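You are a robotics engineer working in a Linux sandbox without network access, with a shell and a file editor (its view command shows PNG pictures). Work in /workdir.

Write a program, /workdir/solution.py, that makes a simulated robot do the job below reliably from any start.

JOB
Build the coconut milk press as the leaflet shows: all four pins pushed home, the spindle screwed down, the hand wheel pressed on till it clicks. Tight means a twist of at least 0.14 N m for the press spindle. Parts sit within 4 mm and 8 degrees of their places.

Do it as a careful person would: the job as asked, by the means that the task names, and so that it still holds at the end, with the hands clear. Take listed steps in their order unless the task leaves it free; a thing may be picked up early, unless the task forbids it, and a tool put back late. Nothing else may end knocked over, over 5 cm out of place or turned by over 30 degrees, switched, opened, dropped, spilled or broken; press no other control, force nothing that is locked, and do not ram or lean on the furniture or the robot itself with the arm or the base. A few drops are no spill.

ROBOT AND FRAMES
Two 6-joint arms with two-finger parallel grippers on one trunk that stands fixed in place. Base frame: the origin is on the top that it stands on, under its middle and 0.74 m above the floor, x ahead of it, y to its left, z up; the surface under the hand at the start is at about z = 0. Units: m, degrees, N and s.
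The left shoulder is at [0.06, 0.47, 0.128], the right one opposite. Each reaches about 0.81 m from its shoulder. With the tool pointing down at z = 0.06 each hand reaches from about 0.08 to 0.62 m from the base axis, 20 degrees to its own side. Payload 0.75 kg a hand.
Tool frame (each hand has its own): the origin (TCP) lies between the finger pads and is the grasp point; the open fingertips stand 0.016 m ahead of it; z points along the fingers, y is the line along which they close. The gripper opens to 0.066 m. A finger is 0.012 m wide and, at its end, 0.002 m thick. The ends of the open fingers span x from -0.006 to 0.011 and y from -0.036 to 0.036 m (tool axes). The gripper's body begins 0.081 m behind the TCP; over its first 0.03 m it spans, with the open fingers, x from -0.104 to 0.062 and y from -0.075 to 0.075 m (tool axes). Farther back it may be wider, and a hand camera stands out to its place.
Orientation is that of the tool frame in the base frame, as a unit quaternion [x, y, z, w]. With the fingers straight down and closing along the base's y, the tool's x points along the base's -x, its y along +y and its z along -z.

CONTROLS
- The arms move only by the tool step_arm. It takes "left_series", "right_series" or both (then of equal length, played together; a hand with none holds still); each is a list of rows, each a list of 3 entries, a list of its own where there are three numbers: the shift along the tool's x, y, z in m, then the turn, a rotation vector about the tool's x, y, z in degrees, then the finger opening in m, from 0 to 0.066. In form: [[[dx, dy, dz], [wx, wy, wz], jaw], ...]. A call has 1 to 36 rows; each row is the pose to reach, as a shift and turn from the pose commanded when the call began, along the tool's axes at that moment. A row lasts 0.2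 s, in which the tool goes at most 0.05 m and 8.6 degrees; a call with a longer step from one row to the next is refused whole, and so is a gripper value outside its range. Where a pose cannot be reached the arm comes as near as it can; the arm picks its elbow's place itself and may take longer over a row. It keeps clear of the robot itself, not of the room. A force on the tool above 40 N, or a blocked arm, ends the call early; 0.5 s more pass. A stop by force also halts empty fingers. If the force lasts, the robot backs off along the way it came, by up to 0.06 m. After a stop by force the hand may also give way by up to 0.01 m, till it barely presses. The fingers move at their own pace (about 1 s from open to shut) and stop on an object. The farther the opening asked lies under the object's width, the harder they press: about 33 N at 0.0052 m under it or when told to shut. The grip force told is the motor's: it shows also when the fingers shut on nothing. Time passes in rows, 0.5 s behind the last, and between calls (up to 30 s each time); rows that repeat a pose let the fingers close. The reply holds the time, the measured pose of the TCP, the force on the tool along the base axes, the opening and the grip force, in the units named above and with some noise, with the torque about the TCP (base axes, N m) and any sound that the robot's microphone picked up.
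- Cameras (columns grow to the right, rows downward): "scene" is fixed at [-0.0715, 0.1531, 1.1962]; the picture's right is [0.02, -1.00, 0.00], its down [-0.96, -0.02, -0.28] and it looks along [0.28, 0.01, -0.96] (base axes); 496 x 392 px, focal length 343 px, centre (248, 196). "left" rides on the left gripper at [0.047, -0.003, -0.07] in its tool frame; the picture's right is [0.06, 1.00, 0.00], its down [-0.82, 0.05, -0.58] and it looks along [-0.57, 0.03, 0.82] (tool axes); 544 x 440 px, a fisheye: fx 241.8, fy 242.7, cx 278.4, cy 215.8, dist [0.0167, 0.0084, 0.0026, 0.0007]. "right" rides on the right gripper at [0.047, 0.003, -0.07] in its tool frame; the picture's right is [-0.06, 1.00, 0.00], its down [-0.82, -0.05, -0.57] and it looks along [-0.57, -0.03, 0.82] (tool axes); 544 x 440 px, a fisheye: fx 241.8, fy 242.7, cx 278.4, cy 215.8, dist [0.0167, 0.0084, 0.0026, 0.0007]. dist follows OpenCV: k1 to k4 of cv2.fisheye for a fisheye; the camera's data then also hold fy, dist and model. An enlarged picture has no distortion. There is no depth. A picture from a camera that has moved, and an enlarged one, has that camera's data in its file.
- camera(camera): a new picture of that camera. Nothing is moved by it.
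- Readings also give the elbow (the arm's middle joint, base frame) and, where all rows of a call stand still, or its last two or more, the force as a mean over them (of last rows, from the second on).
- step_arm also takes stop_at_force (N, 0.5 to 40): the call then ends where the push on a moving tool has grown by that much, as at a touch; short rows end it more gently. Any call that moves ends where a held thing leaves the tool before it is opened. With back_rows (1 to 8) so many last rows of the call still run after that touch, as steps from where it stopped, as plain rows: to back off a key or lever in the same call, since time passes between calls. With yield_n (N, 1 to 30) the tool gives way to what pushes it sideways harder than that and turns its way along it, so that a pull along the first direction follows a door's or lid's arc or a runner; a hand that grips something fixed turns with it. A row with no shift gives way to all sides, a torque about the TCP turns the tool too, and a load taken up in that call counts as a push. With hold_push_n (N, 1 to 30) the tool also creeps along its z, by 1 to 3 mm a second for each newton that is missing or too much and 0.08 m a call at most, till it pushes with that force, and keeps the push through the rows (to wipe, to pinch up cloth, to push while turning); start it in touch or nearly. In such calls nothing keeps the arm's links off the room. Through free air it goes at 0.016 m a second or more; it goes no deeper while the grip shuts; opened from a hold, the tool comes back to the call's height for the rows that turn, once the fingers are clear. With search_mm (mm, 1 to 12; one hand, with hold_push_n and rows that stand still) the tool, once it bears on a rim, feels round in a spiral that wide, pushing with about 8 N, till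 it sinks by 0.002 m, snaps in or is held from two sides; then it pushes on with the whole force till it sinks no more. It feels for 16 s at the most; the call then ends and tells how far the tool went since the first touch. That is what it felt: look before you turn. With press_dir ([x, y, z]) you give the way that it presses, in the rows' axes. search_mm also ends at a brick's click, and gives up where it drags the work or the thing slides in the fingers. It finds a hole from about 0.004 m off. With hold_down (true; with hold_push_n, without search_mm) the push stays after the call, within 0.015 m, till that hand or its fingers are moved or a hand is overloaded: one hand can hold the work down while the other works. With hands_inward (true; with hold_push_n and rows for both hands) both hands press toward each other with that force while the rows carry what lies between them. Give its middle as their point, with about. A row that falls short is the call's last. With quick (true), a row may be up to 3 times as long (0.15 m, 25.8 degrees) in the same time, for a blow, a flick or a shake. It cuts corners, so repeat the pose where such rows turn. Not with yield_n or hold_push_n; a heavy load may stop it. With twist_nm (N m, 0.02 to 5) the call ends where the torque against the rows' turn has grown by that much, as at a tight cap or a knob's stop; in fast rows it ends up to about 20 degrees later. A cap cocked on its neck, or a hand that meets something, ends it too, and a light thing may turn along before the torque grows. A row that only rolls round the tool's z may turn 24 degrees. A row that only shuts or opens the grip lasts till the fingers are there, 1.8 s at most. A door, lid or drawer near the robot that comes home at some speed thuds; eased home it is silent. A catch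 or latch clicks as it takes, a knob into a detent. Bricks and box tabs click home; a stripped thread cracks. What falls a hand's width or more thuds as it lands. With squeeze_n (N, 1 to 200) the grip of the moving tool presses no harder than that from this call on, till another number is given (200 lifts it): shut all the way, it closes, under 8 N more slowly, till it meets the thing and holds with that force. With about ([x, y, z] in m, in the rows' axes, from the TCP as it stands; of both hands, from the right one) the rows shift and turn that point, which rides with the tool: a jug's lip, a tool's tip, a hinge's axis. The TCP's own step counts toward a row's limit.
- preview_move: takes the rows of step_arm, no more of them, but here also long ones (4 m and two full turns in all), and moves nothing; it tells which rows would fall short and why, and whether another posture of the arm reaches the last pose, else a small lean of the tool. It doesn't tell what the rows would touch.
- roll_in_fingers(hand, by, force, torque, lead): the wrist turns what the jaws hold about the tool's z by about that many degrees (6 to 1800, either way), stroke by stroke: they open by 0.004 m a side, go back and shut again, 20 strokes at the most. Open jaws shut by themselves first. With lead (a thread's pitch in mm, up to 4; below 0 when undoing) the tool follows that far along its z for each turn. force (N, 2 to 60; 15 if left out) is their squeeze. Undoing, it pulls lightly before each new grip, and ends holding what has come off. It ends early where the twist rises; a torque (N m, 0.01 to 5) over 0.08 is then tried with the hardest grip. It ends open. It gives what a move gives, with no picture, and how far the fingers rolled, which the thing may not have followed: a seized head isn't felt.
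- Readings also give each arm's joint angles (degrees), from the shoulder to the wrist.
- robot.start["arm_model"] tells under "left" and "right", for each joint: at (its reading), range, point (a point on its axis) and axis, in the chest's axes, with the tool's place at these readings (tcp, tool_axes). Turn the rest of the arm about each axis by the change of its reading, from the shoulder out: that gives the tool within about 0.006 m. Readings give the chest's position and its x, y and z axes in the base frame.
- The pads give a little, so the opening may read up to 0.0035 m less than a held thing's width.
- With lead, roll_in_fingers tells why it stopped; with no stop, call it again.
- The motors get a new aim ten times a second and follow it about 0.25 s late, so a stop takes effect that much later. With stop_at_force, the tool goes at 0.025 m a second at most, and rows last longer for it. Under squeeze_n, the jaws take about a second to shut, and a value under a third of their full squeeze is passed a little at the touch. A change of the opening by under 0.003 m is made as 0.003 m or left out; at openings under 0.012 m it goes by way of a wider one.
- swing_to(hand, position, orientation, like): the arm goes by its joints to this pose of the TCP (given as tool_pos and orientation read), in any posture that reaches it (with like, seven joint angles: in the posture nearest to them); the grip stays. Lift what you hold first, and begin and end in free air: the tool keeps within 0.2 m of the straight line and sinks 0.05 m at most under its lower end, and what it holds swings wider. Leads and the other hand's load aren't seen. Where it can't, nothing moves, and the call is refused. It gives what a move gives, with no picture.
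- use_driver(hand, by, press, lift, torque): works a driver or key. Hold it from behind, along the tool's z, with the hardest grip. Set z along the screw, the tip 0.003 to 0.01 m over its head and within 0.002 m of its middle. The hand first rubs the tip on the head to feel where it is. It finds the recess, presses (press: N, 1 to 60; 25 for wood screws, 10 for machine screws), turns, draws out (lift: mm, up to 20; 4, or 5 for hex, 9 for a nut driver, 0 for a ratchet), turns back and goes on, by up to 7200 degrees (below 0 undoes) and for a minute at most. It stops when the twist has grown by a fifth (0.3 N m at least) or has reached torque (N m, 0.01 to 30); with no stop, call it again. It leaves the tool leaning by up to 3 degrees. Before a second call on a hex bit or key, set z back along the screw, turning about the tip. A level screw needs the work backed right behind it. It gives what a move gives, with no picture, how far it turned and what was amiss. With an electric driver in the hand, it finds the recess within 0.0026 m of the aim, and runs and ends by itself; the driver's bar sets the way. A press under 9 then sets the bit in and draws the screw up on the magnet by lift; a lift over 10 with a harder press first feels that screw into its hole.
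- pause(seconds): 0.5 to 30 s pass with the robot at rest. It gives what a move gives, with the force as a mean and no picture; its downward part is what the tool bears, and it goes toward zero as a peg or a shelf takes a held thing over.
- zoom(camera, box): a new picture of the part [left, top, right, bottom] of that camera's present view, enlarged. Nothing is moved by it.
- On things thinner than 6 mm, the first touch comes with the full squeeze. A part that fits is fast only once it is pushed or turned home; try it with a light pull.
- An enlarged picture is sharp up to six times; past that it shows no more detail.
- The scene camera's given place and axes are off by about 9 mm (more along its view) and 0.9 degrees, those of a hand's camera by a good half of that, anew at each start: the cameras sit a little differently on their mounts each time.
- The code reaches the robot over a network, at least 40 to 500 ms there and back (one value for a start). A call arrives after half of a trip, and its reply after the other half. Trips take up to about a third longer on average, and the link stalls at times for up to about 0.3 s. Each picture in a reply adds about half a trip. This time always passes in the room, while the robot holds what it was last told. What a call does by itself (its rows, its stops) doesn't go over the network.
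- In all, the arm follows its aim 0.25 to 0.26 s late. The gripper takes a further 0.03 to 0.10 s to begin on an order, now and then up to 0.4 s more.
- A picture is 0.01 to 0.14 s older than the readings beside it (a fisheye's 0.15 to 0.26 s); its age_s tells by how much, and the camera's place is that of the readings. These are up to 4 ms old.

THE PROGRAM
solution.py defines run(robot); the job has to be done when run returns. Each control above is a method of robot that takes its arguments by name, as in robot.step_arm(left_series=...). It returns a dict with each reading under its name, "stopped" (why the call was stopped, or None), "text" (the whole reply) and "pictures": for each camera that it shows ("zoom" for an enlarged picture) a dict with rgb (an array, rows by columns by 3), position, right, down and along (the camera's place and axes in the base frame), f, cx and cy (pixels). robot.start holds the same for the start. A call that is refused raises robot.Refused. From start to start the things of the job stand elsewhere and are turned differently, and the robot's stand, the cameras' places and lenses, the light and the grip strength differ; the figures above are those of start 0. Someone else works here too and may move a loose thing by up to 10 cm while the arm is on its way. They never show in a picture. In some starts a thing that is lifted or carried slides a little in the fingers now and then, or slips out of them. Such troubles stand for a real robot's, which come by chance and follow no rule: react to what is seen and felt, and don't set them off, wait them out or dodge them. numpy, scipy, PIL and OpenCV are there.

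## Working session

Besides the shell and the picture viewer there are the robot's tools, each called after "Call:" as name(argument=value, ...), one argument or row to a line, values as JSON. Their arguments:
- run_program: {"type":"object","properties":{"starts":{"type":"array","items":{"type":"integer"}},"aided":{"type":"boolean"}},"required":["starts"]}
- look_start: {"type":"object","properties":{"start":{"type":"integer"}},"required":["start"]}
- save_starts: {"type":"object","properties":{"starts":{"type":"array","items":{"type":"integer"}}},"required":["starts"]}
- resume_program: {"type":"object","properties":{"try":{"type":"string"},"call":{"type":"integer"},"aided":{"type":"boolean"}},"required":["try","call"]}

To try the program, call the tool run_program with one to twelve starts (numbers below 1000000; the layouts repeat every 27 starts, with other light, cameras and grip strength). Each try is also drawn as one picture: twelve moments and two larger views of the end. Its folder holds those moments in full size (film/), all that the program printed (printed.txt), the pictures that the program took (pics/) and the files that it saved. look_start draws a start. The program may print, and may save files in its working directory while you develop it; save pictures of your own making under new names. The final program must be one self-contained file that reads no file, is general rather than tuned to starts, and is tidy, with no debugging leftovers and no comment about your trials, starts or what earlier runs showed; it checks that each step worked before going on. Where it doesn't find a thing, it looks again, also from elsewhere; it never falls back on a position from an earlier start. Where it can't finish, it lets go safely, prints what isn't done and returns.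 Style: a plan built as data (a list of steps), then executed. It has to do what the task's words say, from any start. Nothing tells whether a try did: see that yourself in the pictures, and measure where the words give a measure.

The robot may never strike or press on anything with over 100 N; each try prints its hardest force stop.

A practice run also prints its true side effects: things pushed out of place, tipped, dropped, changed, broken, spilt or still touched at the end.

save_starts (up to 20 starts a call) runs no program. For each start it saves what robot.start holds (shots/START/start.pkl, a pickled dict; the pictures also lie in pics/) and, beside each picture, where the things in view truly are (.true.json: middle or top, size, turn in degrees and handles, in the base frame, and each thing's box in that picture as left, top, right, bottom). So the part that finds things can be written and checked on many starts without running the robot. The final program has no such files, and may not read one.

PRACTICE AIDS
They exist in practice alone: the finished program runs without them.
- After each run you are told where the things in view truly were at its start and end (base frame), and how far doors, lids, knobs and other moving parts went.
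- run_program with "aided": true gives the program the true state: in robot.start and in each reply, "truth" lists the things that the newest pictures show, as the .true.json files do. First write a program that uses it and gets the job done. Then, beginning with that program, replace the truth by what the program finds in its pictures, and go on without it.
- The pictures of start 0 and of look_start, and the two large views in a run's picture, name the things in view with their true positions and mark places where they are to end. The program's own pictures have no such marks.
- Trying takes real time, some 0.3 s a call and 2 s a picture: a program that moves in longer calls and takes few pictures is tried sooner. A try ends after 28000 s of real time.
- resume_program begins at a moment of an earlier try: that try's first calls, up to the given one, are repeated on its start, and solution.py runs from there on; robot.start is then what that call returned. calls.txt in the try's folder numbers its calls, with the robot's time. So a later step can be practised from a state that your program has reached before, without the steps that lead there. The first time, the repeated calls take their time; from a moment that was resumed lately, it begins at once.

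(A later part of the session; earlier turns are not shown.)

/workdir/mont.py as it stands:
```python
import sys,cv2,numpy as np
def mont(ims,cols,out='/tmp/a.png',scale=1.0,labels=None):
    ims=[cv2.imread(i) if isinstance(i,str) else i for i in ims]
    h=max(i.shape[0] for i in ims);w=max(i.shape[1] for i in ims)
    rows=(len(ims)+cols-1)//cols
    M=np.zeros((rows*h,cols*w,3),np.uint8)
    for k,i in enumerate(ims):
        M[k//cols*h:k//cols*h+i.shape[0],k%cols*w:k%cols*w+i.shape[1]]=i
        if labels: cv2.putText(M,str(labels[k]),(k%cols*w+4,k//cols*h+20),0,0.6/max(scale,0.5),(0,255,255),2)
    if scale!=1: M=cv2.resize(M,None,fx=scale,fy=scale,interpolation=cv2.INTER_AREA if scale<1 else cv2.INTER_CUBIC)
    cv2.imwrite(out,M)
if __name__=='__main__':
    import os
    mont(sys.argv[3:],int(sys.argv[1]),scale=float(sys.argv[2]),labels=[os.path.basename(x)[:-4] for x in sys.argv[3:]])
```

```bash
cd /workdir; cat src/h_kinds.py src/f_plan.py
```

```text
# ---------------------------------------------------------------- how each part lies and is held

DOWN = np.diag([-1.0, 1, -1, 1])
PAD = np.array([0, 0, 9]) * MM
ALL_ROUND = np.array([turn(EZ, yaw) for yaw in range(0, 360, 15)])
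HALF_ROUND = ALL_ROUND[::12]
SLIGHT = (0, 10, 20, 30, 40, 50)


def pinches(y, z, tilts, turns, shy=0.0):
    """Tool poses whose pads close along y on a point of a part, tilted from its -z about y, for each turn."""
    tilts = sorted({sign * tilt for tilt in tilts for sign in (-1, 1)})
    return np.array([spin @ shift(0, y * MM, z * MM) @ turn(EY, tilt) @ DOWN @ flip @ frame(None, -PAD - shy * MM * EZ)
                     for spin in turns for tilt in tilts for flip in HALF_ROUND])


def lying(shape, rotation):
    """The shape's pose on the bench, turned like this, with its middle over the origin."""
    x, y, _ = carry(rotation, shape.middle)
    return shift(-x, -y, -carry(rotation, shape.corners)[:, 2].min()) @ rotation


class Kind:
    """A sort of thing: the turns that leave it the same, its resting poses and its grasps.

    `width` is the mm between the pads and `spare` what they open beyond it on each side. A match counts from
    the quality `least` on, and from `sure` on where nothing is known of its place. It stands turned within `span`.
    """

    def __init__(self, name, shape, turns, rests, grasps=None, width=0.0, spare=0.0, count=1, least=0.32, sure=0.5, span=360):
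        self.name, self.shape, self.turns, self.grasps = name, shape, turns, grasps
        self.least, self.sure, self.span = least, sure, span
        self.names = [name] if count == 1 else ['%s %d' % (name, k + 1) for k in range(count)]
        self.rests = [lying(shape, rest) for rest in rests]
        self.width, self.jaw = width * MM, min((width + 2 * spare) * MM, OPEN)
        self.round = len(turns) == len(ALL_ROUND)
        self.skin = np.pad(shape.skin(), ((0, 0), (0, 1)))
        if self.round:
            def flat(poses):
                return (poses * (1, 1, 1, 30)).reshape(len(poses), -1)
            self.turned = [cKDTree(flat(grasps)).query(flat(spin @ grasps))[1] for spin in turns]

    def period(self, pose):
        """The least turn about the upright after which it looks the same in this pose; 1 if every turn will do."""
        if self.round:
            return 1 if abs(pose[2, 2]) > 0.99 else 360
        return 360 // sum((pose @ like @ inv(pose))[2, 2] > 0.99 for like in self.turns)

    def alike(self, pose, other):
        there = self.nearest(other, pose)
        return gap(pose, there)[1] < 25 and norm(carry(pose, self.shape.middle) - carry(there, self.shape.middle)) < 0.014

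    def laid(self, pose, rest):
        """The resting pose that is most like this pose."""
        r = pose[:3, :3] @ rest[:3, :3].T
        yaw = heading((r[0, 0] + r[1, 1], r[1, 0] - r[0, 1]))
        return shift(*carry(pose, self.shape.middle)[:2]) @ turn(EZ, yaw) @ rest

    def resting_doubt(self, pose, millimetres, degrees):
        """The covariance of a pose that is unsure only in how it is shifted and turned on the bench."""
        link = adjoint(inv(pose) @ frame(None, carry(pose, self.shape.middle)))
        degrees = 0.01 if self.period(pose) == 1 else degrees
        return link @ doubt(np.array([millimetres, millimetres, 0.3]), np.array([0.1, 0.1, degrees])) @ link.T

    def levelling(self, pose):
        """The turn about its axis that brings a round part's y level, if it lies."""
        if self.round and abs(pose[2, 2]) < 0.9:
            return turn(EZ, heading(-pose[2, :2]))
        return np.eye(4)

    def nearest(self, goal, pose):
        """That one of the goal's like poses to which the part has to turn least."""
        if self.round:
            return frame(swing(pose[:3, 2], goal[:3, 2]) @ pose[:3, :3], goal[:3, 3])
        return min(goal @ self.turns, key=lambda like: gap(like, pose)[1])


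STANDING, ON_SIDE = np.eye(4), turn(EY, 90)
END_FOR_END = np.concatenate([HALF_ROUND, HALF_ROUND @ shift(z=172 * MM) @ turn(EX, 180)])
KINDS = {kind.name: kind for kind in (
    Kind('base', BASE, ALL_ROUND[:1], [STANDING]),
    Kind('leaflet', LEAFLET, ALL_ROUND[:1], [turn(EY, 31)], span=70),
    Kind('holder', HOLDER, ALL_ROUND[:1], [STANDING], sure=0.62),
    Kind('beam', BEAM, HALF_ROUND, [STANDING], pinches(0, 18, SLIGHT[:4], [turn(EZ, 90)]), 50, 8, sure=0.6),
    Kind('rest', REST, ALL_ROUND[:1], [STANDING], sure=0.38),
    Kind('pin', PIN, ALL_ROUND, [turn(EY, 95.2)], pinches(0, 9, range(90, 146, 5), ALL_ROUND[:12], 3), 18, 4.5, count=4),
    Kind('upright', UPRIGHT, END_FOR_END, [STANDING, ON_SIDE, turn(EX, 90)],
         pinches(0, 120, SLIGHT + (60, 70), np.concatenate([END_FOR_END[::2], END_FOR_END[::2] @ turn(EZ, 90)])), 28, 10, count=2),
    Kind('pan', PAN, ALL_ROUND[:1], [STANDING], pinches(50.45, 19, SLIGHT, np.delete(ALL_ROUND, range(4, 9), 0)), 3.1, 7),
    Kind('disc', DISC, ALL_ROUND, [STANDING], pinches(0, 23.5, SLIGHT, ALL_ROUND[:12]), 13, 9),
    Kind('plunger', PLUNGER, ALL_ROUND, [STANDING], pinches(0, 56, SLIGHT, ALL_ROUND[:12]), 28, 8),
    Kind('wheel', WHEEL, ALL_ROUND[::3], [STANDING], pinches(0, 23, SLIGHT[:5], ALL_ROUND[:12:3]), 56, 5, sure=0.45),
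    Kind('sleeve', SLEEVE, ALL_ROUND, [STANDING], pinches(38, 50, SLIGHT, ALL_ROUND), 3, 7, sure=0.45),
    Kind('cup', CUP, ALL_ROUND, [STANDING], pinches(0, 23, SLIGHT, ALL_ROUND[:12]), 52.5, 7, sure=0.39),
    Kind('spindle', SPINDLE, ALL_ROUND, [turn(EY, 80.6)], pinches(0, 64, range(0, 91, 10), ALL_ROUND[:12]), 29.6, 8,
         least=0.25, sure=0.3))}
PIN_SLOTS = [shift(0, y * MM, 14 * MM) @ ON_SIDE for y in (-54, -18, 18, 54)]


# ---------------------------------------------------------------- keeping clear of things

FAR = 0.06
FINGER_BALLS = np.array([(-3.7, 1.3, 15, 2.3), (6.5, 1.3, 15, 2.3), (-3, 3.5, 7, 3.5), (7, 3.5, 7, 3.5),
                         (-6, 6, -3, 5), (8, 6, -3, 5), (-10, 11, -18, 8), (10, 11, -18, 8), (-16, 15, -40, 12),
                         (16, 15, -40, 12), (-8, 16, -62, 13), (8, 16, -62, 13)]) * MM
PALM_BALLS = np.array([(x, y, -85, 15) for x in (-8, 8) for y in (-63, -38, -13, 13, 38, 63)]
                      + [(x, y, z, 18) for x, z in ((-82, -120), (-101, -111)) for y in (-10, 10)]
                      + [(50, 0, -82, 13), (30, 0, -86, 9), (-24, 0, -110, 25), (-5, 0, -112, 24), (-57, 0, -123, 15),
                         (0, 0, -155, 42), (0, 0, -198, 38)]) * MM
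LINK_BALLS = {1: [(0, 0, 0.17), (0, 0, 0.24), (0.03, 0, 0.3)], 2: [(0, 0, z) for z in (0, 0.06, 0.12, 0.18, 0.24)]}


def hand_balls(width):
    """Balls (x, y, z, radius) in the tool frame that fill the hand."""
    return np.vstack([PALM_BALLS] + [(FINGER_BALLS + (0, width / 2, 0, 0)) * (1, side, 1, 1) for side in (-1, 1)])


def carry_all(poses, points):
    return points @ np.swapaxes(poses[..., :3, :3], -1, -2) + poses[..., None, :3, 3]


SQUARE, TALLEST = 0.01, 0.27
SQUARES = np.moveaxis(np.mgrid[-0.1:0.9:SQUARE, -0.9:1.0:SQUARE, 0:1], 0, -1)[:, :, 0]


class Clutter:
    """What stands on the bench without a known shape, as a height over each of its squares."""

    def __init__(self, heights):
        self.heights = heights  # dev
        free = np.arange(0.001, 0.6, SQUARE) > heights[..., None]
        self.field = (ndimage.distance_transform_edt(free).astype(np.float32) - 0.7) * SQUARE

    def distance(self, points):
        return ndimage.map_coordinates(self.field, (points - SQUARES[0, 0]).T / SQUARE, order=1, mode='nearest')


class Obstacles:
    """The bench, things of known shape on it, and unknown clutter."""

    def __init__(self, bodies, clutter=None, floor=0.0, mount=np.eye(4)):
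        self.bodies, self.clutter, self.floor, self.mount = bodies, clutter, floor, mount

    def distance(self, points):
        result = np.minimum(points[:, 2] - self.floor, 2 * FAR)
        if self.clutter is not None:
            result = np.minimum(result, self.clutter.distance(points))
        x, y, z = np.ascontiguousarray(points.T)
        for shape, pose in self.bodies:
            corners = carry(pose, shape.corners)
            low, high = corners.min(0) - FAR, corners.max(0) + FAR
            i = np.flatnonzero((x > low[0]) & (x < high[0]) & (y > low[1]) & (y < high[1]) & (z < high[2]))
            if len(i):
                result[i] = np.minimum(result[i], shape.distance(carry(inv(pose), points[i])))
        return result

    def room(self, poses, balls):
        """The free room round balls that ride with each pose."""
        points = carry_all(poses, balls[:, :3])
        return (self.distance(points.reshape(-1, 3)).reshape(points.shape[:-1]) - balls[:, 3]).min(-1)

    def arm_room(self, hand, q, balls):
        frames = self.mount @ chain(hand, q)
        links = [self.room(frames[:, k], np.c_[spots, np.full(len(spots), 0.045)]) for k, spots in LINK_BALLS.items()]
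        return np.min(links + [self.room(frames[:, 6], balls)], axis=0)


def joint_length(hand, a, b):
    """A rough measure of how far the arm's parts travel between postures, in metres."""
    return np.linalg.norm((a - b) * np.radians([0.45, 0.45, 0.4, 0.22, 0.25, 0.1]), axis=-1)


def find_way(hand, start, goal, obstacles, balls, margin=0.022):
    """Postures from start to goal between which straight joint moves keep clear; None if there are none."""
    ends = np.array([start, goal])
    places, rooms = tool_at(hand, ends)[:, :3, 3], obstacles.arm_room(hand, ends, balls)

    def clear(q):
        away = np.linalg.norm(tool_at(hand, q)[:, None, :3, 3] - places, axis=2)
        return obstacles.arm_room(hand, q, balls) >= np.minimum((rooms + 0.12 * away).min(1) - 2 * MM, margin)

    def free(a, b):
        return clear(np.linspace(a, b, int(joint_length(hand, a, b) / 0.012) + 3)).all()

    if free(start, goal):
        return ends
    for count, spread in ((60, 1.0), (200, 2.0), (500, 3.5)):
        part = DICE.choice([0, 1, 0, 1, 0.25, 0.5, 0.75], count)[:, None]
        tools = tool_at(hand, start + (goal - start) * part + DICE.normal(size=(count, 6)) * spread * (4, 0, 0, 6, 8, 10))
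        inward = (shoulder(hand) - tools[:, :3, 3]) * (1, 1, 0) * DICE.uniform(-0.05, 0.25 * spread, (count, 1)).clip(None, 0.6)
        tools[:, :3, 3] += inward + EZ * DICE.uniform(0, 0.25, (count, 1))
        nodes = posture(hand, tools)
        nodes = nodes[leeway(nodes) > 0]
        nodes = np.vstack([ends, nodes[clear(nodes)]]) if len(nodes) else ends
        lengths = joint_length(hand, nodes[:, None], nodes) + 0.08
        lengths[0, 1] = lengths[1, 0] = np.inf
        checked = set()
        for _ in range(count + 60):
            before = dijkstra(lengths, indices=1, return_predecessors=True)[1]
            if before[0] < 0:
                break
            way = [0]
            while way[-1] != 1:
                way.append(before[way[-1]])
            for i, j in zip(way, way[1:]):
                if (i, j) not in checked and not free(nodes[i], nodes[j]):
                    lengths[i, j] = lengths[j, i] = np.inf
                    break
                checked |= {(i, j), (j, i)}
            else:
                return nodes[way]
    return None


def awkwardness(hand, tools, obstacles, balls, least=1.5 * MM):
    """What speaks against each tool pose; infinite where it is out of reach or too close to something."""
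    shape, tools = tools.shape[:-2], tools.reshape(-1, 4, 4)
    q = posture(hand, inv(obstacles.mount) @ tools)
    spare = leeway(q)
    cost = np.full(len(q), np.inf)
    i = np.flatnonzero((spare > 0) & (tools[:, 2, 2] < 0.1))
    if len(i):
        room = obstacles.arm_room(hand, q[i], balls)
        tilt = np.degrees(np.arccos(np.clip(-tools[i, 2, 2], -1, 1)))
        cost[i] = np.where(room < least, np.inf, (tilt / 45) ** 2 + 0.5 * (q[i, 3] / 120) ** 2 + 0.3 * (q[i, 5] / 150) ** 2
                           + 2 * np.exp(-spare[i] / 7) + 2 * np.exp(-np.maximum(room, 0) / 0.007)
                           + 5 * np.exp((22 - q[i, 2]) / 16) + 5 * tools[i, 2, 1] ** 2)
    return cost.reshape(shape)
```

```bash
cd /workdir; cat src/i_find.py src/k_scout.py
```

```text
# ---------------------------------------------------------------- finding things anywhere on the bench

NEAR_CORNER, FAR_CORNER = np.array([-0.02, -0.56]), np.array([0.74, 0.8])


def bench_grid(step):
    x, y = np.meshgrid(*[np.arange(a, b, step) for a, b in zip(NEAR_CORNER, FAR_CORNER)], indexing='ij')
    return np.stack([x, y, 0 * x], -1)


def hue(rgb):
    return np.log((rgb[..., ::2] + 6) / (rgb[..., 1:2] + 6))


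def tints(rgb):
    """How well each pixel's colour suits each material, with the bench's colour taken as the white balance."""
    smooth = cv2.GaussianBlur(rgb.astype(np.float32), (0, 0), 1.0)
    hues, known = hue(smooth), hue(COLOURS).astype(np.float32)
    usual, level = known[TABLE], COLOURS[TABLE].mean()
    for reach in (0.22, 0.12):
        alike = np.linalg.norm(hues[::4, ::4] - usual, axis=2) < reach
        if alike.any():
            usual, level = np.median(hues[::4, ::4][alike], axis=0), np.median(smooth[::4, ::4][alike])
    hues, brightness = hues - usual + known[TABLE], smooth.mean(2) / level
    widths = 0.13 + 0.22 * np.linalg.norm(known, axis=1)
    widths[[TABLE, STEEL]] = 0.13, 0.22
    fits = np.dstack([np.exp(-0.5 * ((hues - known[k]) ** 2).sum(2) / widths[k] ** 2) for k in range(FINGER)])
    fits[..., WHITE] *= brightness > 1.1
    fits[..., BLACK] *= brightness < 1.1
    return fits


class Stencil:
    """A resting shape's outline from one direction, and the materials beside it, as points round the shape."""

    made = {}

    def __init__(self, shape, rest, height, bearing, detail):
        camera = frame(None, carry(rest, shape.middle)) @ turn(EZ, bearing) @ turn(EY, -90 - height) @ shift(z=-1.0)
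        view = View(np.zeros((2, 2, 3), np.uint8), 1 / detail, (200, 200), None)
        view.size, self.bearing = np.array([400, 400]), bearing
        outline = Outline(view, camera, shape, rest, [], 3.0)
        points, across = carry(rest, outline.points), outline.normals @ camera[:3, :2].T
        i = evenly(outline.weight, 72)
        self.points, self.tangents = points[i], np.cross(across[i], camera[:3, 2])
        self.change, self.trust = outline.change[i] * outline.trust[i, None], outline.trust[i]
        spots = np.vstack([points + side * 2.2 * detail * across for side in (-1, 1)])
        stuff = render(camera[:3, 3], unit(spots - camera[:3, 3]), [(shape, rest)])[1]
        i = np.r_[evenly((stuff != TABLE) * np.where(stuff == STEEL, 0.1, 1), 16), evenly(stuff == TABLE, 16)]
        self.spots, self.stuff = spots[i], stuff[i]

    @classmethod
    def facing(cls, kind, rest, yaw, sight, detail):
        """The stencil for a line of sight, and the turn that lays it on the bench."""
        period, bearing = kind.period(rest), heading(sight) - yaw
        key = (kind.name, id(rest), 8 * round((90 - angle(sight, EZ)) / 8), 15 * round(bearing / 15) % period, round(np.log2(detail)))
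        if key not in cls.made:
            cls.made[key] = cls(kind.shape, rest, *key[2:4], detail)
        return cls.made[key], hinge(True, yaw + period * round((bearing - key[3]) / period))


def evenly(weights, count):
    """Indices spread evenly over weighted items."""
    return np.searchsorted(np.cumsum(weights) / np.sum(weights), (np.arange(count) * 0.618 + 0.3) % 1)


class Finder:
    """Searches one picture for resting things, leaving out what known bodies cover."""

    def __init__(self, view, camera, cov, bodies):
        self.view, self.camera, self.cov, self.bodies, self.scaled = view, camera, cov, [], {}
        self.tints, self.covered = tints(view.rgb), (view.rgb.max(2) == 0).astype(np.uint8)
        self.bare, self.index = self.tints[..., TABLE] > 0.5, np.arange(self.covered.size).reshape(self.covered.shape)
        for body in bodies:
            self.cover(*body)

    def pixels(self, points):
        return self.view.project(carry(inv(self.camera), points))

    def silhouette(self, shape, pose, mask):
        for piece in shape.pieces:
            local = carry(inv(self.camera) @ pose, np.vstack([piece.low, piece.high]))
            if local[:, 2].max() > 0.02:
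                cv2.fillConvexPoly(mask, cv2.convexHull(np.clip(self.view.project(local), -3e4, 3e4).astype(np.int32)), 1)
        return mask

    def cover(self, shape, pose):
        self.bodies.append((shape, pose))
        self.silhouette(shape, pose, self.covered)

    def features(self, scale):
        """For each pixel of a smaller picture: the colour's slopes, the edge's slant, and whether it is open to view."""
        if scale not in self.scaled:
            small = cv2.resize(self.view.rgb, None, fx=scale, fy=scale, interpolation=cv2.INTER_AREA)
            image = cv2.GaussianBlur(small.astype(np.float32), (0, 0), 0.7) @ OPPONENT.T
            slopes = np.concatenate([cv2.Sobel(image, -1, *order, scale=0.125) for order in ((1, 0), (0, 1))], 2)
            slopes /= np.sqrt((slopes ** 2).sum(2, keepdims=True) + 25)
            u, v = slopes[..., :3], slopes[..., 3:]
            self.scaled[scale] = np.dstack([slopes, (u * u - v * v).sum(2), 2 * (u * v).sum(2), np.ones_like(u[..., 0])])
        features = self.scaled[scale]
        hidden = cv2.resize(cv2.dilate(self.covered, np.ones((5, 5))), features.shape[1::-1], interpolation=cv2.INTER_NEAREST)
        features = features * (1 - hidden[..., None])
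        features[[0, -1]], features[:, [0, -1]] = 0, 0
        return features

    def read(self, image, scale, points):
        pixels = (self.view.project(points) + 0.5) * scale
        u, v = np.moveaxis(np.clip(pixels, 0, np.array(image.shape[1::-1]) - 1).astype(int), -1, 0)
        return image[v, u]

    def scores(self, features, scale, stencil, spin, places):
        """The places, of some neighbouring ones, where the stencil's colours fit, and how well it fits there."""
        seen, moves = inv(self.camera) @ spin, places @ self.camera[:3, :3]
        spots = moves[:, None] + carry(seen, stencil.spots)
        index = self.read(self.index, 1, spots)
        tint = np.where(self.covered.ravel()[index], 0.5, self.tints.reshape(-1, FINGER)[index, stencil.stuff])
        tint = np.minimum(tint[:, :16].mean(1) / 0.7, 1) * np.minimum(0.2 + tint[:, 16:].mean(1) / 0.7, 1)
        hopeful = np.flatnonzero(tint > 0.4)
        if not len(hopeful):
            return []
        points = carry(seen, stencil.points)
        middle = points + moves.mean(0)
        way = unit(self.view.project(middle + 1e-5 * stencil.tangents @ seen[:3, :3].T) - self.view.project(middle))
        nx, ny, plain = -way[:, 1:], way[:, :1], 1 - 0.6 * stencil.trust[:, None]
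        weights = np.c_[stencil.change * nx * 0.6, stencil.change * ny * 0.6, plain * (nx ** 2 - ny ** 2), plain * 2 * nx * ny]
        there = self.read(features, scale, moves[hopeful, None] + points)
        score = np.einsum('hnk,nk->h', there[..., :8], weights) / np.maximum(there[..., 8].sum(1), 0.7 * len(points)) * tint[hopeful]
        return [(score[i], tint[hopeful[i]], places[hopeful[i]]) for i in np.argsort(-score)[:6] if score[i] > 0.15]

    def guesses(self, kind, rest, count):
        """The best-fitting poses of a kind of thing that rests in one way."""
        eye, size = self.camera[:3, 3], kind.shape.radius
        detail = eye[2] / max(-self.camera[2, 2], 0.7) / self.view.focal
        scale = 2.0 ** min(np.round(2 * np.log2(detail / np.clip(size / 28, 1.5 * MM, 6 * MM))) / 2, 0)
        features, detail = self.features(scale), detail / scale
        places = bench_grid(1.6 * detail).reshape(-1, 3)
        pixels = self.pixels(places + carry(rest, kind.shape.middle))
        inside = self.view.holds(pixels)
        busy = cv2.blur((~self.bare & (self.covered == 0)).astype(np.float32), (int(1.4 * size / detail / scale),) * 2)
        places = places[inside][busy[tuple(pixels[inside].astype(int).T[::-1])] > 0.1]
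        cells = np.floor(places[:, :2] / (0.15 * eye[2] + 0.02)) @ (1, 100)
        found = []
        for group in [places[cells == cell] for cell in np.unique(cells)]:
            span = min(kind.period(rest), kind.span)
            for yaw in np.linspace(-span / 2, span / 2, int(np.ceil(span / np.degrees(3 * detail / size))), endpoint=False):
                stencil, spin = Stencil.facing(kind, rest, yaw, eye - group.mean(0), detail)
                found += [guess + (yaw,) for guess in self.scores(features, scale, stencil, spin, group)]
        poses, obstacles = [], Obstacles(self.bodies, floor=-1.0)
        for score, tint, place, yaw in sorted(found, key=lambda guess: -guess[0])[:600]:
            pose = frame(None, place) @ turn(EZ, yaw) @ rest
            if len(poses) < count and not any(kind.alike(pose, other[2]) for other in poses):
                poses += [(score, tint, pose)] * bool(obstacles.room(pose, kind.skin) > -0.012)
        return poses, detail

    def apart(self, shape, pose):
        """How much of what lies just round a thing's outline is bare bench or known."""
        mask = self.silhouette(shape, pose, np.zeros_like(self.covered))
        away = cv2.distanceTransform(1 - mask, cv2.DIST_L2, 3) * norm(pose[:3, 3] - self.camera[:3, 3]) / self.view.focal
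        ring = (away > 0.003) & (away < 0.008)
        return float((self.bare | (self.covered > 0))[ring].mean()) if ring.any() else 0.0

    def find(self, kind):
        """The resting poses in which such a thing may be seen here, each after its merit."""
        finds = []
        for rest in kind.rests:
            guesses, detail = self.guesses(kind, rest, 3 + len(kind.names))
            for score, tint, pose in guesses:
                if score > 0.55 * guesses[0][0]:
                    link = adjoint(inv(pose) @ self.camera)
                    prior = kind.resting_doubt(pose, 1.5 * detail / MM, np.degrees(2.5 * detail / kind.shape.radius))
                    prior += link @ self.cov @ link.T + doubt(0.7, 0.3)
                    found = match(self.view, self.camera, kind.shape, pose, prior, self.bodies)
                    merit = found.quality * tint * self.apart(kind.shape, found.pose) + score / 3
                    log('      find', kind.name, 'm%.2f q%.2f s%.2f t%.2f' % (merit, found.quality, score, tint), found.pose[:3, 3] / MM) if merit > 0.33 else 0  # dev
                    if found.quality >= kind.sure and merit > 0.42:
                        finds.append((merit, kind.laid(found.pose, rest)))
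        return finds

    def tint(self, points, material):
        return float(self.read(self.tints, 1, carry(inv(self.camera), points))[..., material].mean())

    def within(self, mask, points, margin):
        """Which points appear inside the mask by this many metres."""
        depth = cv2.distanceTransform(np.pad(mask[1:-1, 1:-1], 1).astype(np.uint8), cv2.DIST_L2, 3)
        local = carry(inv(self.camera), points)
        return self.read(depth, 1, local) * local[..., 2] > margin * self.view.focal

    def clutter(self):
        """The squares of the bench on which something unknown appears, and the most that can stand on each."""
        strange = self.within(~self.bare, SQUARES, 0.003) & self.within(self.covered == 0, SQUARES, 0.008)
        levels = np.arange(0, TALLEST, SQUARE)
        bare = self.within(self.bare & (self.covered == 0), SQUARES[:, :, None] + np.outer(levels, EZ), 0.007)
        return strange, np.where(bare.any(2), levels[bare.argmax(2)], TALLEST)


# ---------------------------------------------------------------- keeping track of the things

WORK_AREA = np.vstack([bench_grid(0.03).reshape(-1, 3) + height * EZ for height in (0, 0.12)])
OUTLOOKS = {'left': [(0.22, 0.56, 0), (0.52, 0.56, 0), (0.55, 0.25, 0), (0.17, 0.22, 0)],
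            'right': [(0.3, -0.42, 0), (0.42, -0.15, 0), (0.18, -0.05, 0)]}
FIXED = ('base', 'leaflet', 'holder')


class Scout:
    """Finds the things on the bench, and finds them again when they have moved."""

    def __init__(self, bench):
        self.bench, self.settled, self.mistaken = bench, set(FIXED), []
        self.wanted = [name for kind in KINDS.values() for name in kind.names]
        self.strange = (SQUARES[..., 0] > 0.2) & (np.abs(SQUARES[..., 1] - 0.13) > 0.6)
        self.tops = np.full(SQUARES.shape[:2], TALLEST)

    def missing(self):
        return [name for name in self.wanted if name not in self.bench.things]

    def loose(self):
        return [name for name in self.bench.things if name not in self.settled]

    def finder(self, view):
        bench, camera = self.bench, (view.camera, 'camera')
        return Finder(view, bench.pose(camera), bench.belief.spread(camera), bench.bodies() + bench.robot_bodies(view))

    # ---- pictures of the whole bench

    def overview(self, yaw=90, detail=1.1 * MM):
        for hand in SIDE:
            self.bench.park(hand, yaw)
        return self.bench.eyes.panorama(WORK_AREA, detail)

    def outlook(self, hand, spot):
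        self.bench.park(OTHER[hand])
        postures, cost = self.bench.viewpoints(hand, np.array(spot), 0.34, 0.48)
        if not len(cost):
            return None
        self.bench.go(hand, postures[cost.argmin()])
        return self.bench.eyes.look(hand, np.array([spot]), 0.25)

    def views(self):
        """The scene camera's picture, the hands' pictures, and the scene again with the arms elsewhere."""
        yield self.overview()
        for hand, spots in OUTLOOKS.items():
            yield from filter(None, (self.outlook(hand, spot) for spot in spots))
        yield self.overview(35)
        yield self.overview(125)

    # ---- finding

    def check(self, view):
        """Forgets the loose things that the picture doesn't show where they were."""
        bench = self.bench
        for name in self.loose():
            jolt = bench.things[name].resting_doubt(bench.pose(name), 5, 6)
            if bench.in_view(view, name) > 0.65 and not (bench.observe(view, name, jolt) or bench.inspect(view.camera, name, jolt)):
                log('GONE', name)  # dev
                bench.forget(name)

    def candidates(self, finder, kind):
        """Poses that things of this kind may have, the likeliest first."""
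        if kind.name == 'pin' and 'rest' in self.bench.things:
            for pose in self.bench.pose('rest') @ PIN_SLOTS:
                if finder.tint(carry(pose, np.outer([7, 10, 13], EZ) * MM) + 4 * MM * EZ, RED) > 0.25:
                    yield pose
        finds = [(merit - 0.2 * sum(other is kind and kind.alike(pose, wrong) for other, wrong in self.mistaken), pose)
                 for merit, pose in finder.find(kind)]
        yield from (pose for _, pose in sorted(finds, key=lambda find: -find[0]))

    def search(self, finder, kind):
        """Notes those of the kind's missing things that a closer picture confirms."""
        bench, names = self.bench, [name for name in self.missing() if name in kind.names]
        for pose in self.candidates(finder, kind) if names else ():
            if Obstacles(bench.bodies(['rest']), floor=-1.0).room(pose, kind.skin) > -0.005:
                bench.note(names[0], kind, pose, kind.resting_doubt(pose, 4, 3))
                if not bench.inspect(finder.view.camera, names[0]):
                    bench.forget(names[0])
                    continue
                log('FOUND', names[0], six(bench.pose(names[0])))  # dev
                finder.cover(kind.shape, bench.pose(names.pop(0)))
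                if not names:
                    return

    def survey(self, least=1):
        """Looks from one place after another, at least so many, till nothing is missing."""
        finders = []
        for view in self.views():
            self.check(view)
            finders.append(self.finder(view))
            for kind in KINDS.values():
                self.search(finders[-1], kind)
            if len(finders) >= least and not self.missing():
                break
        self.wanted = [name for name in self.wanted if name in self.bench.things or KINDS[name.split()[0]].grasps is not None]
        self.chart(finders, least > 1)

    def review(self):
        """Makes sure that the loose things still lie where they did."""
        if self.loose():
            self.check(self.bench.eyes.panorama(np.vstack([self.bench.corners(name) for name in self.loose()])))
        if self.missing():
            self.survey()

    # ---- the unknown things and the wall

    def chart(self, finders, first):
        for finder in finders:
            for body in self.bench.bodies():
                finder.cover(*body)
            strange, tops = finder.clutter()
            self.strange, self.tops = self.strange | (strange & first), np.minimum(self.tops, tops)
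        self.strange &= SQUARES[..., 0] > 0.02
        for name in self.bench.things:
            skin = carry(self.bench.pose(name), self.bench.things[name].skin[:, :3])
            self.strange &= cKDTree(skin[:, :2]).query(SQUARES[..., :2])[0] > 0.014
        self.bench.clutter = self.walled(self.strange * self.tops, self.tops)
        charted(self, finders)  # dev

    def walled(self, heights, tops):
        """The clutter of these heights, with a wall behind the last bare row of the bench."""
        last = max(np.flatnonzero((tops == 0).sum(1) > 10), default=len(tops))
        return Clutter(np.where(np.arange(len(tops))[:, None] > last + 2, 1.0, heights))

    def begin(self):
        """Finds the base, learns the robot's errors from it, and surveys the bench."""
        bench = self.bench
        for yaw in (90, 35, 125):
            finder = self.finder(self.overview(yaw, 2.2 * MM))
            for _, pose in sorted(finder.find(KINDS['base']), key=lambda find: -find[0])[:1]:
                bench.clutter = self.walled(UNSURVEYED, finder.clutter()[1])
                bench.things.clear()
                bench.note('base', KINDS['base'], pose, FIXED_DOUBT)
                bench.calibrate()
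                return self.survey(1 + sum(map(len, OUTLOOKS.values())))
        raise Trouble('the base is not to be seen')
```

View /workdir/runs/029_start1/film.png

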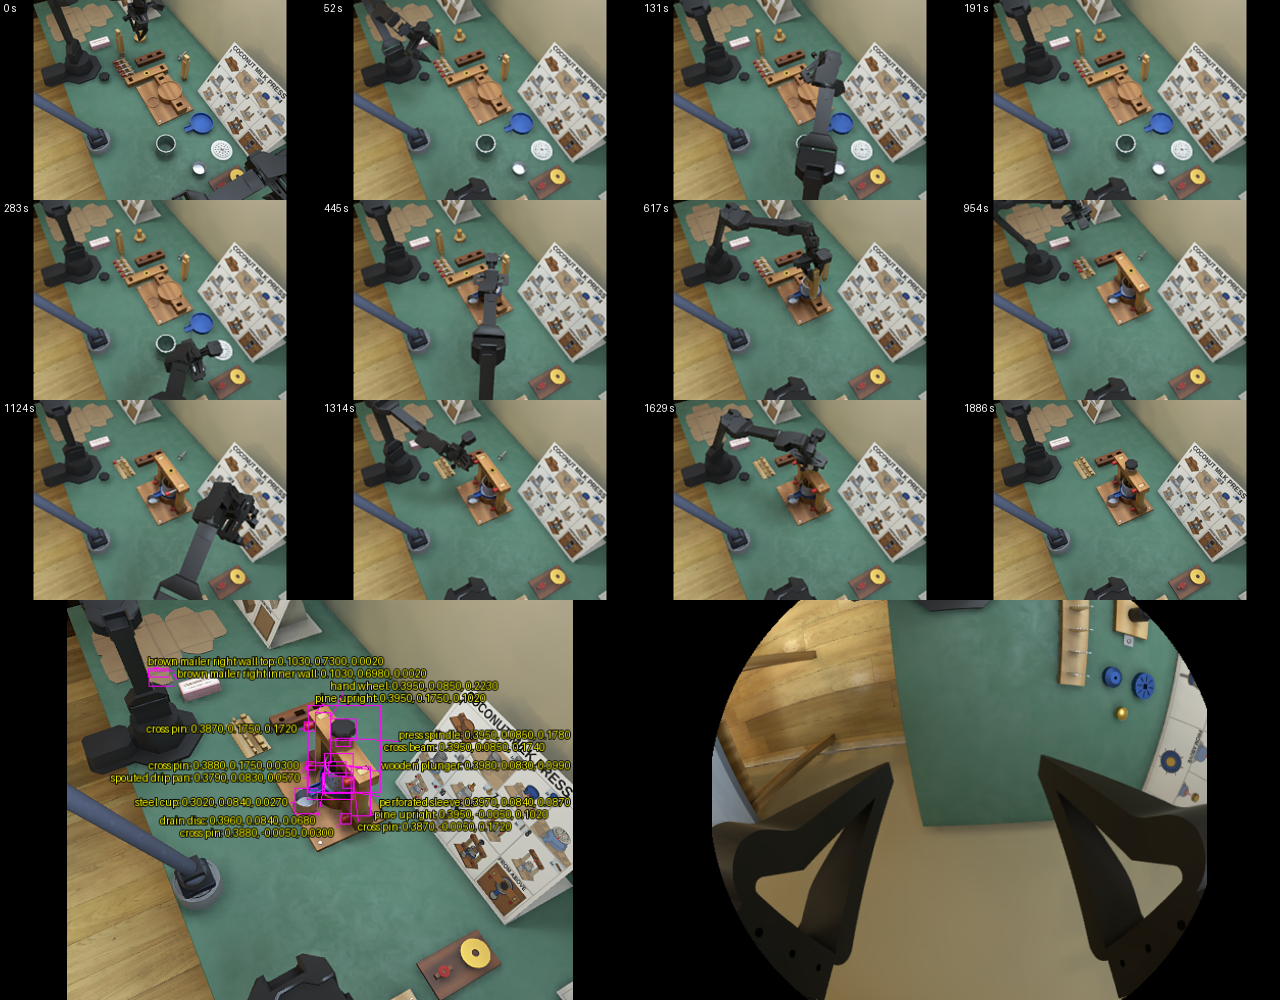

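```bash
cd /workdir; cat exp/dev.py; cat src/c_parts.py; sed -n 1,95p src/e_arm.py
```

```text
import os
os.environ.setdefault('OMP_NUM_THREADS','1'); os.environ.setdefault('OPENBLAS_NUM_THREADS','1')
import glob,sys,pickle,time,json
sys.path.insert(0,'/workdir')
import mont
exec(compile(''.join(open(f).read() for f in sorted(glob.glob('/workdir/src/[a-y]_*.py'))),'/tmp/all.py','exec'))
open('/tmp/all.py','w').write(''.join(open(f).read() for f in sorted(glob.glob('/workdir/src/[a-y]_*.py'))))
np.set_printoptions(suppress=True,linewidth=170,precision=2)
def campose(p):
    U,_,V=np.linalg.svd(np.array([p['right'],p['down'],p['along']]).T); return frame(U@V,p['position'])
def mkview(p): return View(p['rgb'],p['f'],np.array([p['cx'],p['cy']])-0.5,'cam')
def rpose(r,h): return frame(Rotation.from_quat(r[h+'_orientation']).as_matrix(),r[h+'_tool_pos'])
def draw(view,camera,shape,pose,others=(),im=None,col=(0,0,255),hidden=FINGER):
    if im is None: im=view.rgb[:,:,::-1].copy()
    o=Outline(view,camera,shape,pose,others,3.0,hidden)
    for a in o.pixels: cv2.circle(im,tuple(np.round(a*16).astype(int)),10,col,-1,cv2.LINE_AA,4)
    return im
def six(M): return np.r_[M[:3,3]*1000,np.degrees(rotvec(M))]


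# ---------------------------------------------------------------- the kit

PLATE = 10.0
BLOCK_TOP = 46.1
POST_Y = 90.0
CUP_X = -93.0


def joint_holes(z0, z1, pin_z, light):
    """The two mortises of the base or the beam, each with its cross bore."""
    holes = []
    for y in (-POST_Y, POST_Y):
        holes += [(light, box(-13.45, 13.45, y - 9.45, y + 9.45, z0, z1)),
                  (0.4, cross_bore(4.4, -25, -13.45, y, pin_z)), (0.4, cross_bore(4.4, 13.45, 25, y, pin_z))]
    return holes


def tenon(tip, shoulder):
    full, cut, way = oblong(-12.7, 12.7, -8.85, 8.85), oblong(-11, 11, -7.1, 7.1), np.sign(shoulder - tip)
    chamfer = loft(cut, full, tip, tip + 2) if way > 0 else loft(full, cut, tip - 2, tip)
    return [(PINE, chamfer), (PINE, box(-12.7, 12.7, -8.85, 8.85, *sorted((tip + 2 * way, shoulder))))]


def lobes():
    lobe = (rod(8.3, 15.6, 25.8).at(19.65), cone(8.3, 7.5, 25.8, 30, -3.2).at(19.65))
    return [(BLACK, piece.moved(turn(EZ, 45 * k))) for k in range(8) for piece in lobe]


BASE = Shape([(WOOD, box(-127.7, 61.4, -124.3, 124.3, -1.7, PLATE)),
              (WOOD, box(-24.85, 24.85, -119.75, 119.75, PLATE, BLOCK_TOP)),
              (WOOD, rod(57.9, PLATE, 51.3)), (WOOD, rod(31.4, PLATE, 15.3).at(CUP_X))]
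             + [(STEEL, rod(3.8, PLATE, 12).at(x, y)) for x in (-112, 45.9) for y in (-110, 110)],
             [(0.9, rod(53.25, 46.6, 51.3)), (0.9, rod(26.45, PLATE, 15.3).at(CUP_X))]
             + joint_holes(PLATE, BLOCK_TOP, 31.4, 0.4))
CUP = Shape([(STEEL, cone(25.1, 27, 0, 34))], [(1.0, cone(23.5, 25.45, 1.5, 34))])
PAN = Shape([(BLUE, rod(52, 0, 22)), (BLUE, box(-83.85, -47.6, -12.85, 12.85, 5.6, 17.7))],
            [(0.9, rod(48.9, 6.8, 22)), (0.9, box(-83.85, -40, -10.15, 10.15, 6.8, 22))])
DISC = Shape([(WHITE, rod(45.5, 0, 5)), (WHITE, rod(36.1, 5, 8.65)), (WHITE, cone(36.1, 33, 8.65, 11)),
              (WHITE, rod(6.5, 11, 28.2)), (WHITE, cone(6.5, 5, 28.2, 30))])
SLEEVE = Shape([(STEEL, rod(39.5, 0, 58))], [(0.7, rod(36.4, 0, 58))])
PLUNGER = Shape([(PINE, rod(35, 0, 20.85)), (PINE, rod(13.95, 20.85, 68)), (PINE, cone(13.95, 12, 68, 70))])
UPRIGHT = Shape([(PINE, box(-12.7, 12.7, -14.7, 14.7, 30.5, 141.5))] + tenon(0, 30.5) + tenon(172, 141.5),
                [(0.4, cross_bore(4.5, -12.7, 12.7, 0, z)) for z in (15, 157)])
BEAM = Shape([(WOOD, box(-24.9, 24.9, -114.85, 114.85, 0, 29.75)), (BRASS, rod(16, 29.75, 31.9))],
             [(0.2, rod(7.3, 0, 31.9))] + joint_holes(0, 29.75, 15, 0.5))
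PIN = Shape([(RED, cone(6.8, 8.9, 0, 2)), (RED, rod(8.9, 2, 20)), (STEEL, rod(4.05, 20, 71)),
             (STEEL, cone(4.05, 2.4, 71, 76.5))])
SPINDLE = Shape([(STEEL, cone(3.5, 6.3, 0, 5)), (STEEL, rod(6.3, 5, 56)), (STEEL, rod(14.9, 56, 72.3)),
                 (STEEL, rod(4.5, 72.3, 83.5)), (STEEL, cone(4.5, 3.3, 83.5, 86))])
WHEEL = Shape([(BLACK, rod(13, 0, 15.6)), (BLACK, rod(25.4, 15.6, 25.8)), (BLACK, cone(25.4, 22.2, 25.8, 30))] + lobes())
HOLDER = Shape([(TEAK, box(-82, 82, -24.9, 24.9, 0, 27.8))],
               [(0.5, rod(7.9, 5, 27.8).at(-55))] + [(0.5, box(x - 14.15, x + 14.15, -10.1, 10.1, 5, 27.8)) for x in (0, 55)])
REST = Shape([(PINE, box(0, 72.3, -69.9, 69.9, -1.7, 4.3)), (PINE, box(23.65, 29.4, -69.9, 69.9, 4.3, 19.3)),
              (PINE, box(47.65, 61.45, -69.9, 69.9, 4.3, 19.3))],
             [(0.6, box(23, 63, y - 4.75, y + 4.75, 9, 19.3)) for y in (-54, -18, 18, 54)])
TENT = np.array([(0, 0), (167, 100), (0, 300)], float)
LEAFLET = Shape([(WHITE, loft(TENT, TENT, -212, 212).moved(turn(EX, 90)))])


def finger(side):
    """A finger as the hand's camera sees it, with the middle of the closed jaws as its origin."""
    cuts = [(-62, (-29.6, 24.3, 7.9, 52)), (-20, (-14.8, 16, 3.75, 18.25)), (17.6, (-1.5, 8.5, 0, 1.55))]
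    rims = [(z, oblong(x0, x1, *sorted((side * y0, side * y1)))) for z, (x0, x1, y0, y1) in cuts]
    return [(stuff, loft(low, high, z0, z1)) for stuff, (z0, low), (z1, high) in zip((ROBOT, FINGER), rims, rims[1:])]


FINGERS = {side: finger(side) for side in (-1, 1)}


def jaws(width):
    return Shape([(stuff, piece.moved(shift(y=side * width / 2))) for side in FINGERS for stuff, piece in FINGERS[side]])


PALM = Shape([(ROBOT, box(*sizes)) for sizes in ((-27, 27, -76, 76, -96, -60), (25, 60, -12, 12, -92, -72),
                                                 (-116, 10, -25, 25, -137, -96), (-38, 38, -38, 38, -225, -130))])
FOREARM = Shape([(ROBOT, box(-35, 35, -45, 45, -35, 300))])
UPPER_ARM = Shape([(ROBOT, box(-25, 25, -40, 40, 0, 250)), (ROBOT, box(-25, 95, -45, 45, 250, 335))])
FOOT = Shape([(ROBOT, rod(104, 0, 10)), (ROBOT, rod(62, 0, 110)), (ROBOT, box(-35, 35, -50, 50, 110, 160)),
              (ROBOT, box(-185, 0, -50, 50, 0, 75))])
TRUNK = Shape([(ROBOT, rod(54, 0, 125)), (ROBOT, cone(28, 28, 110, 510, -135)), (ROBOT, box(-180, -60, -70, 70, 500, 820))])
FOOT_BERTH = Shape([(ROBOT, rod(100, 0, 140)), (ROBOT, box(-190, 0, -80, 80, 0, 100))])
TRUNK_BERTH = Shape([(ROBOT, rod(72, 0, 130).at(-10)), (ROBOT, box(-160, 30, -50, 50, 120, 900))])


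# ---------------------------------------------------------------- the arms' joints (degrees)

SIDE = {'left': -1.0, 'right': 1.0}
OTHER = {'left': 'right', 'right': 'left'}
LINKS = np.array([(0, 0, 0), (0, 0, 0), (0.05955, 0, 0.3), (0, 0, 0.3), (0, 0, 0), (0, 0, 0), (0, 0, 0.1998)])
ROLLS = np.array([True, False, False, True, False, True])
LOWEST, HIGHEST = np.array([-150, -85, 22, -165, 10, -168]), np.array([150, 66, 160, 165, 121, 168])
MASSES = np.array([0, 0.79, 0.32, 0.41, 0.115, 0.85])
CENTRES = np.array([(0, 0, 0), (0, 0, 0.2), (0, 0, 0.106), (0, 0, -0.05), (0, 0, 0.047), (0.01, 0, 0.11)])


def shoulder(hand):
    return np.array([0.06, -0.47 * SIDE[hand], 0.128])


def hinge(roll, degrees):
    """Rotations about z (a roll) or y, for any number of angles."""
    cos, sin = np.cos(np.radians(degrees)), np.sin(np.radians(degrees))
    i, j = (0, 1) if roll else (2, 0)
    result = np.tile(np.eye(4), np.shape(degrees) + (1, 1))
    result[..., i, i], result[..., j, j], result[..., j, i], result[..., i, j] = cos, cos, sin, -sin
    return result


def chain(hand, q):
    """The frames of the six links and of the tool, for any number of postures."""
    frames = [frame(None, shoulder(hand))]
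    for k, roll in enumerate(ROLLS):
        link = hinge(roll, q[..., k] * (SIDE[hand] if roll else 1))
        link[..., :3, 3] = LINKS[k]
        frames.append(frames[-1] @ link)
    return np.stack(frames[1:] + [frames[-1] @ frame(None, LINKS[6])], -3)


def tool_at(hand, q):
    return chain(hand, q)[..., 6, :, :]


def posture(hand, tool):
    """The elbow-up postures that reach the tool poses; NaN where there is none."""
    side, upper, fore = SIDE[hand], norm(LINKS[2]), norm(LINKS[3])
    wrist = tool[..., :3, 3] - LINKS[6, 2] * tool[..., :3, 2] - shoulder(hand)
    reach = np.linalg.norm(wrist, axis=-1)
    waist = np.degrees(np.arctan2(wrist[..., 1], wrist[..., 0]))
    with np.errstate(invalid='ignore'):
        lean = np.arccos(wrist[..., 2] / reach)
        first = np.degrees(lean - np.arccos((upper ** 2 + reach ** 2 - fore ** 2) / (2 * upper * reach))
                           - np.arctan2(LINKS[2, 0], LINKS[2, 2]))
        second = np.degrees(lean + np.arccos((fore ** 2 + reach ** 2 - upper ** 2) / (2 * fore * reach)))
    w = np.swapaxes(hinge(True, waist) @ hinge(False, second), -1, -2)[..., :3, :3] @ tool[..., :3, :3]
    rest = np.degrees([side * np.arctan2(w[..., 1, 2], w[..., 0, 2]), np.arccos(np.clip(w[..., 2, 2], -1, 1)),
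                       side * np.arctan2(w[..., 2, 1], -w[..., 2, 0])])
    return np.stack([side * waist, first, second - first, *rest], -1)


def leeway(q):
    """How many degrees the postures stay inside the joints' useful range."""
    return np.nan_to_num(np.minimum(q - LOWEST, HIGHEST - q).min(-1), nan=-99.0)


def joint_axes(hand, frames):
    return np.where(ROLLS[:, None], SIDE[hand] * frames[:6, :3, 2], frames[:6, :3, 1])


def levers(hand, q):
    """The tool's shift and turn in the base frame for a radian of each joint."""
    frames = chain(hand, q)
    axes = joint_axes(hand, frames)
    return np.c_[np.cross(axes, frames[6, :3, 3] - frames[:6, :3, 3]), axes].T


def weight_torque(hand, q):
    frames = chain(hand, q)
    centres = np.einsum('kij,kj->ki', frames[:6, :3, :3], CENTRES) + frames[:6, :3, 3]
    beyond = np.triu(np.ones((6, 6))) * MASSES
    moment = beyond @ centres - beyond.sum(1, keepdims=True) * frames[:6, :3, 3]
    return (np.cross(moment, -9.81 * EZ) * joint_axes(hand, frames)).sum(1)


def read_tool(reply, hand):
    return frame(Rotation.from_quat(reply[hand + '_orientation']).as_matrix(), reply[hand + '_tool_pos'])


def read_joints(reply, hand):
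    """The joint readings, refined by the finer reading of the tool's place."""
    q, tool = np.delete(np.array(reply[hand + '_joint angles'], float), 2), read_tool(reply, hand)
    now = tool_at(hand, q)
    trust = np.r_[np.full(3, 1 / (0.06 * MM)), np.full(3, 1 / np.radians(0.05))]
    miss = np.r_[tool[:3, 3] - now[:3, 3], rotvec(tool[:3, :3] @ now[:3, :3].T)] * trust
    slope = np.radians(levers(hand, q)) * trust[:, None]
    return q + np.linalg.solve(slope.T @ slope + np.eye(6) / 0.05 ** 2, slope.T @ miss)
```

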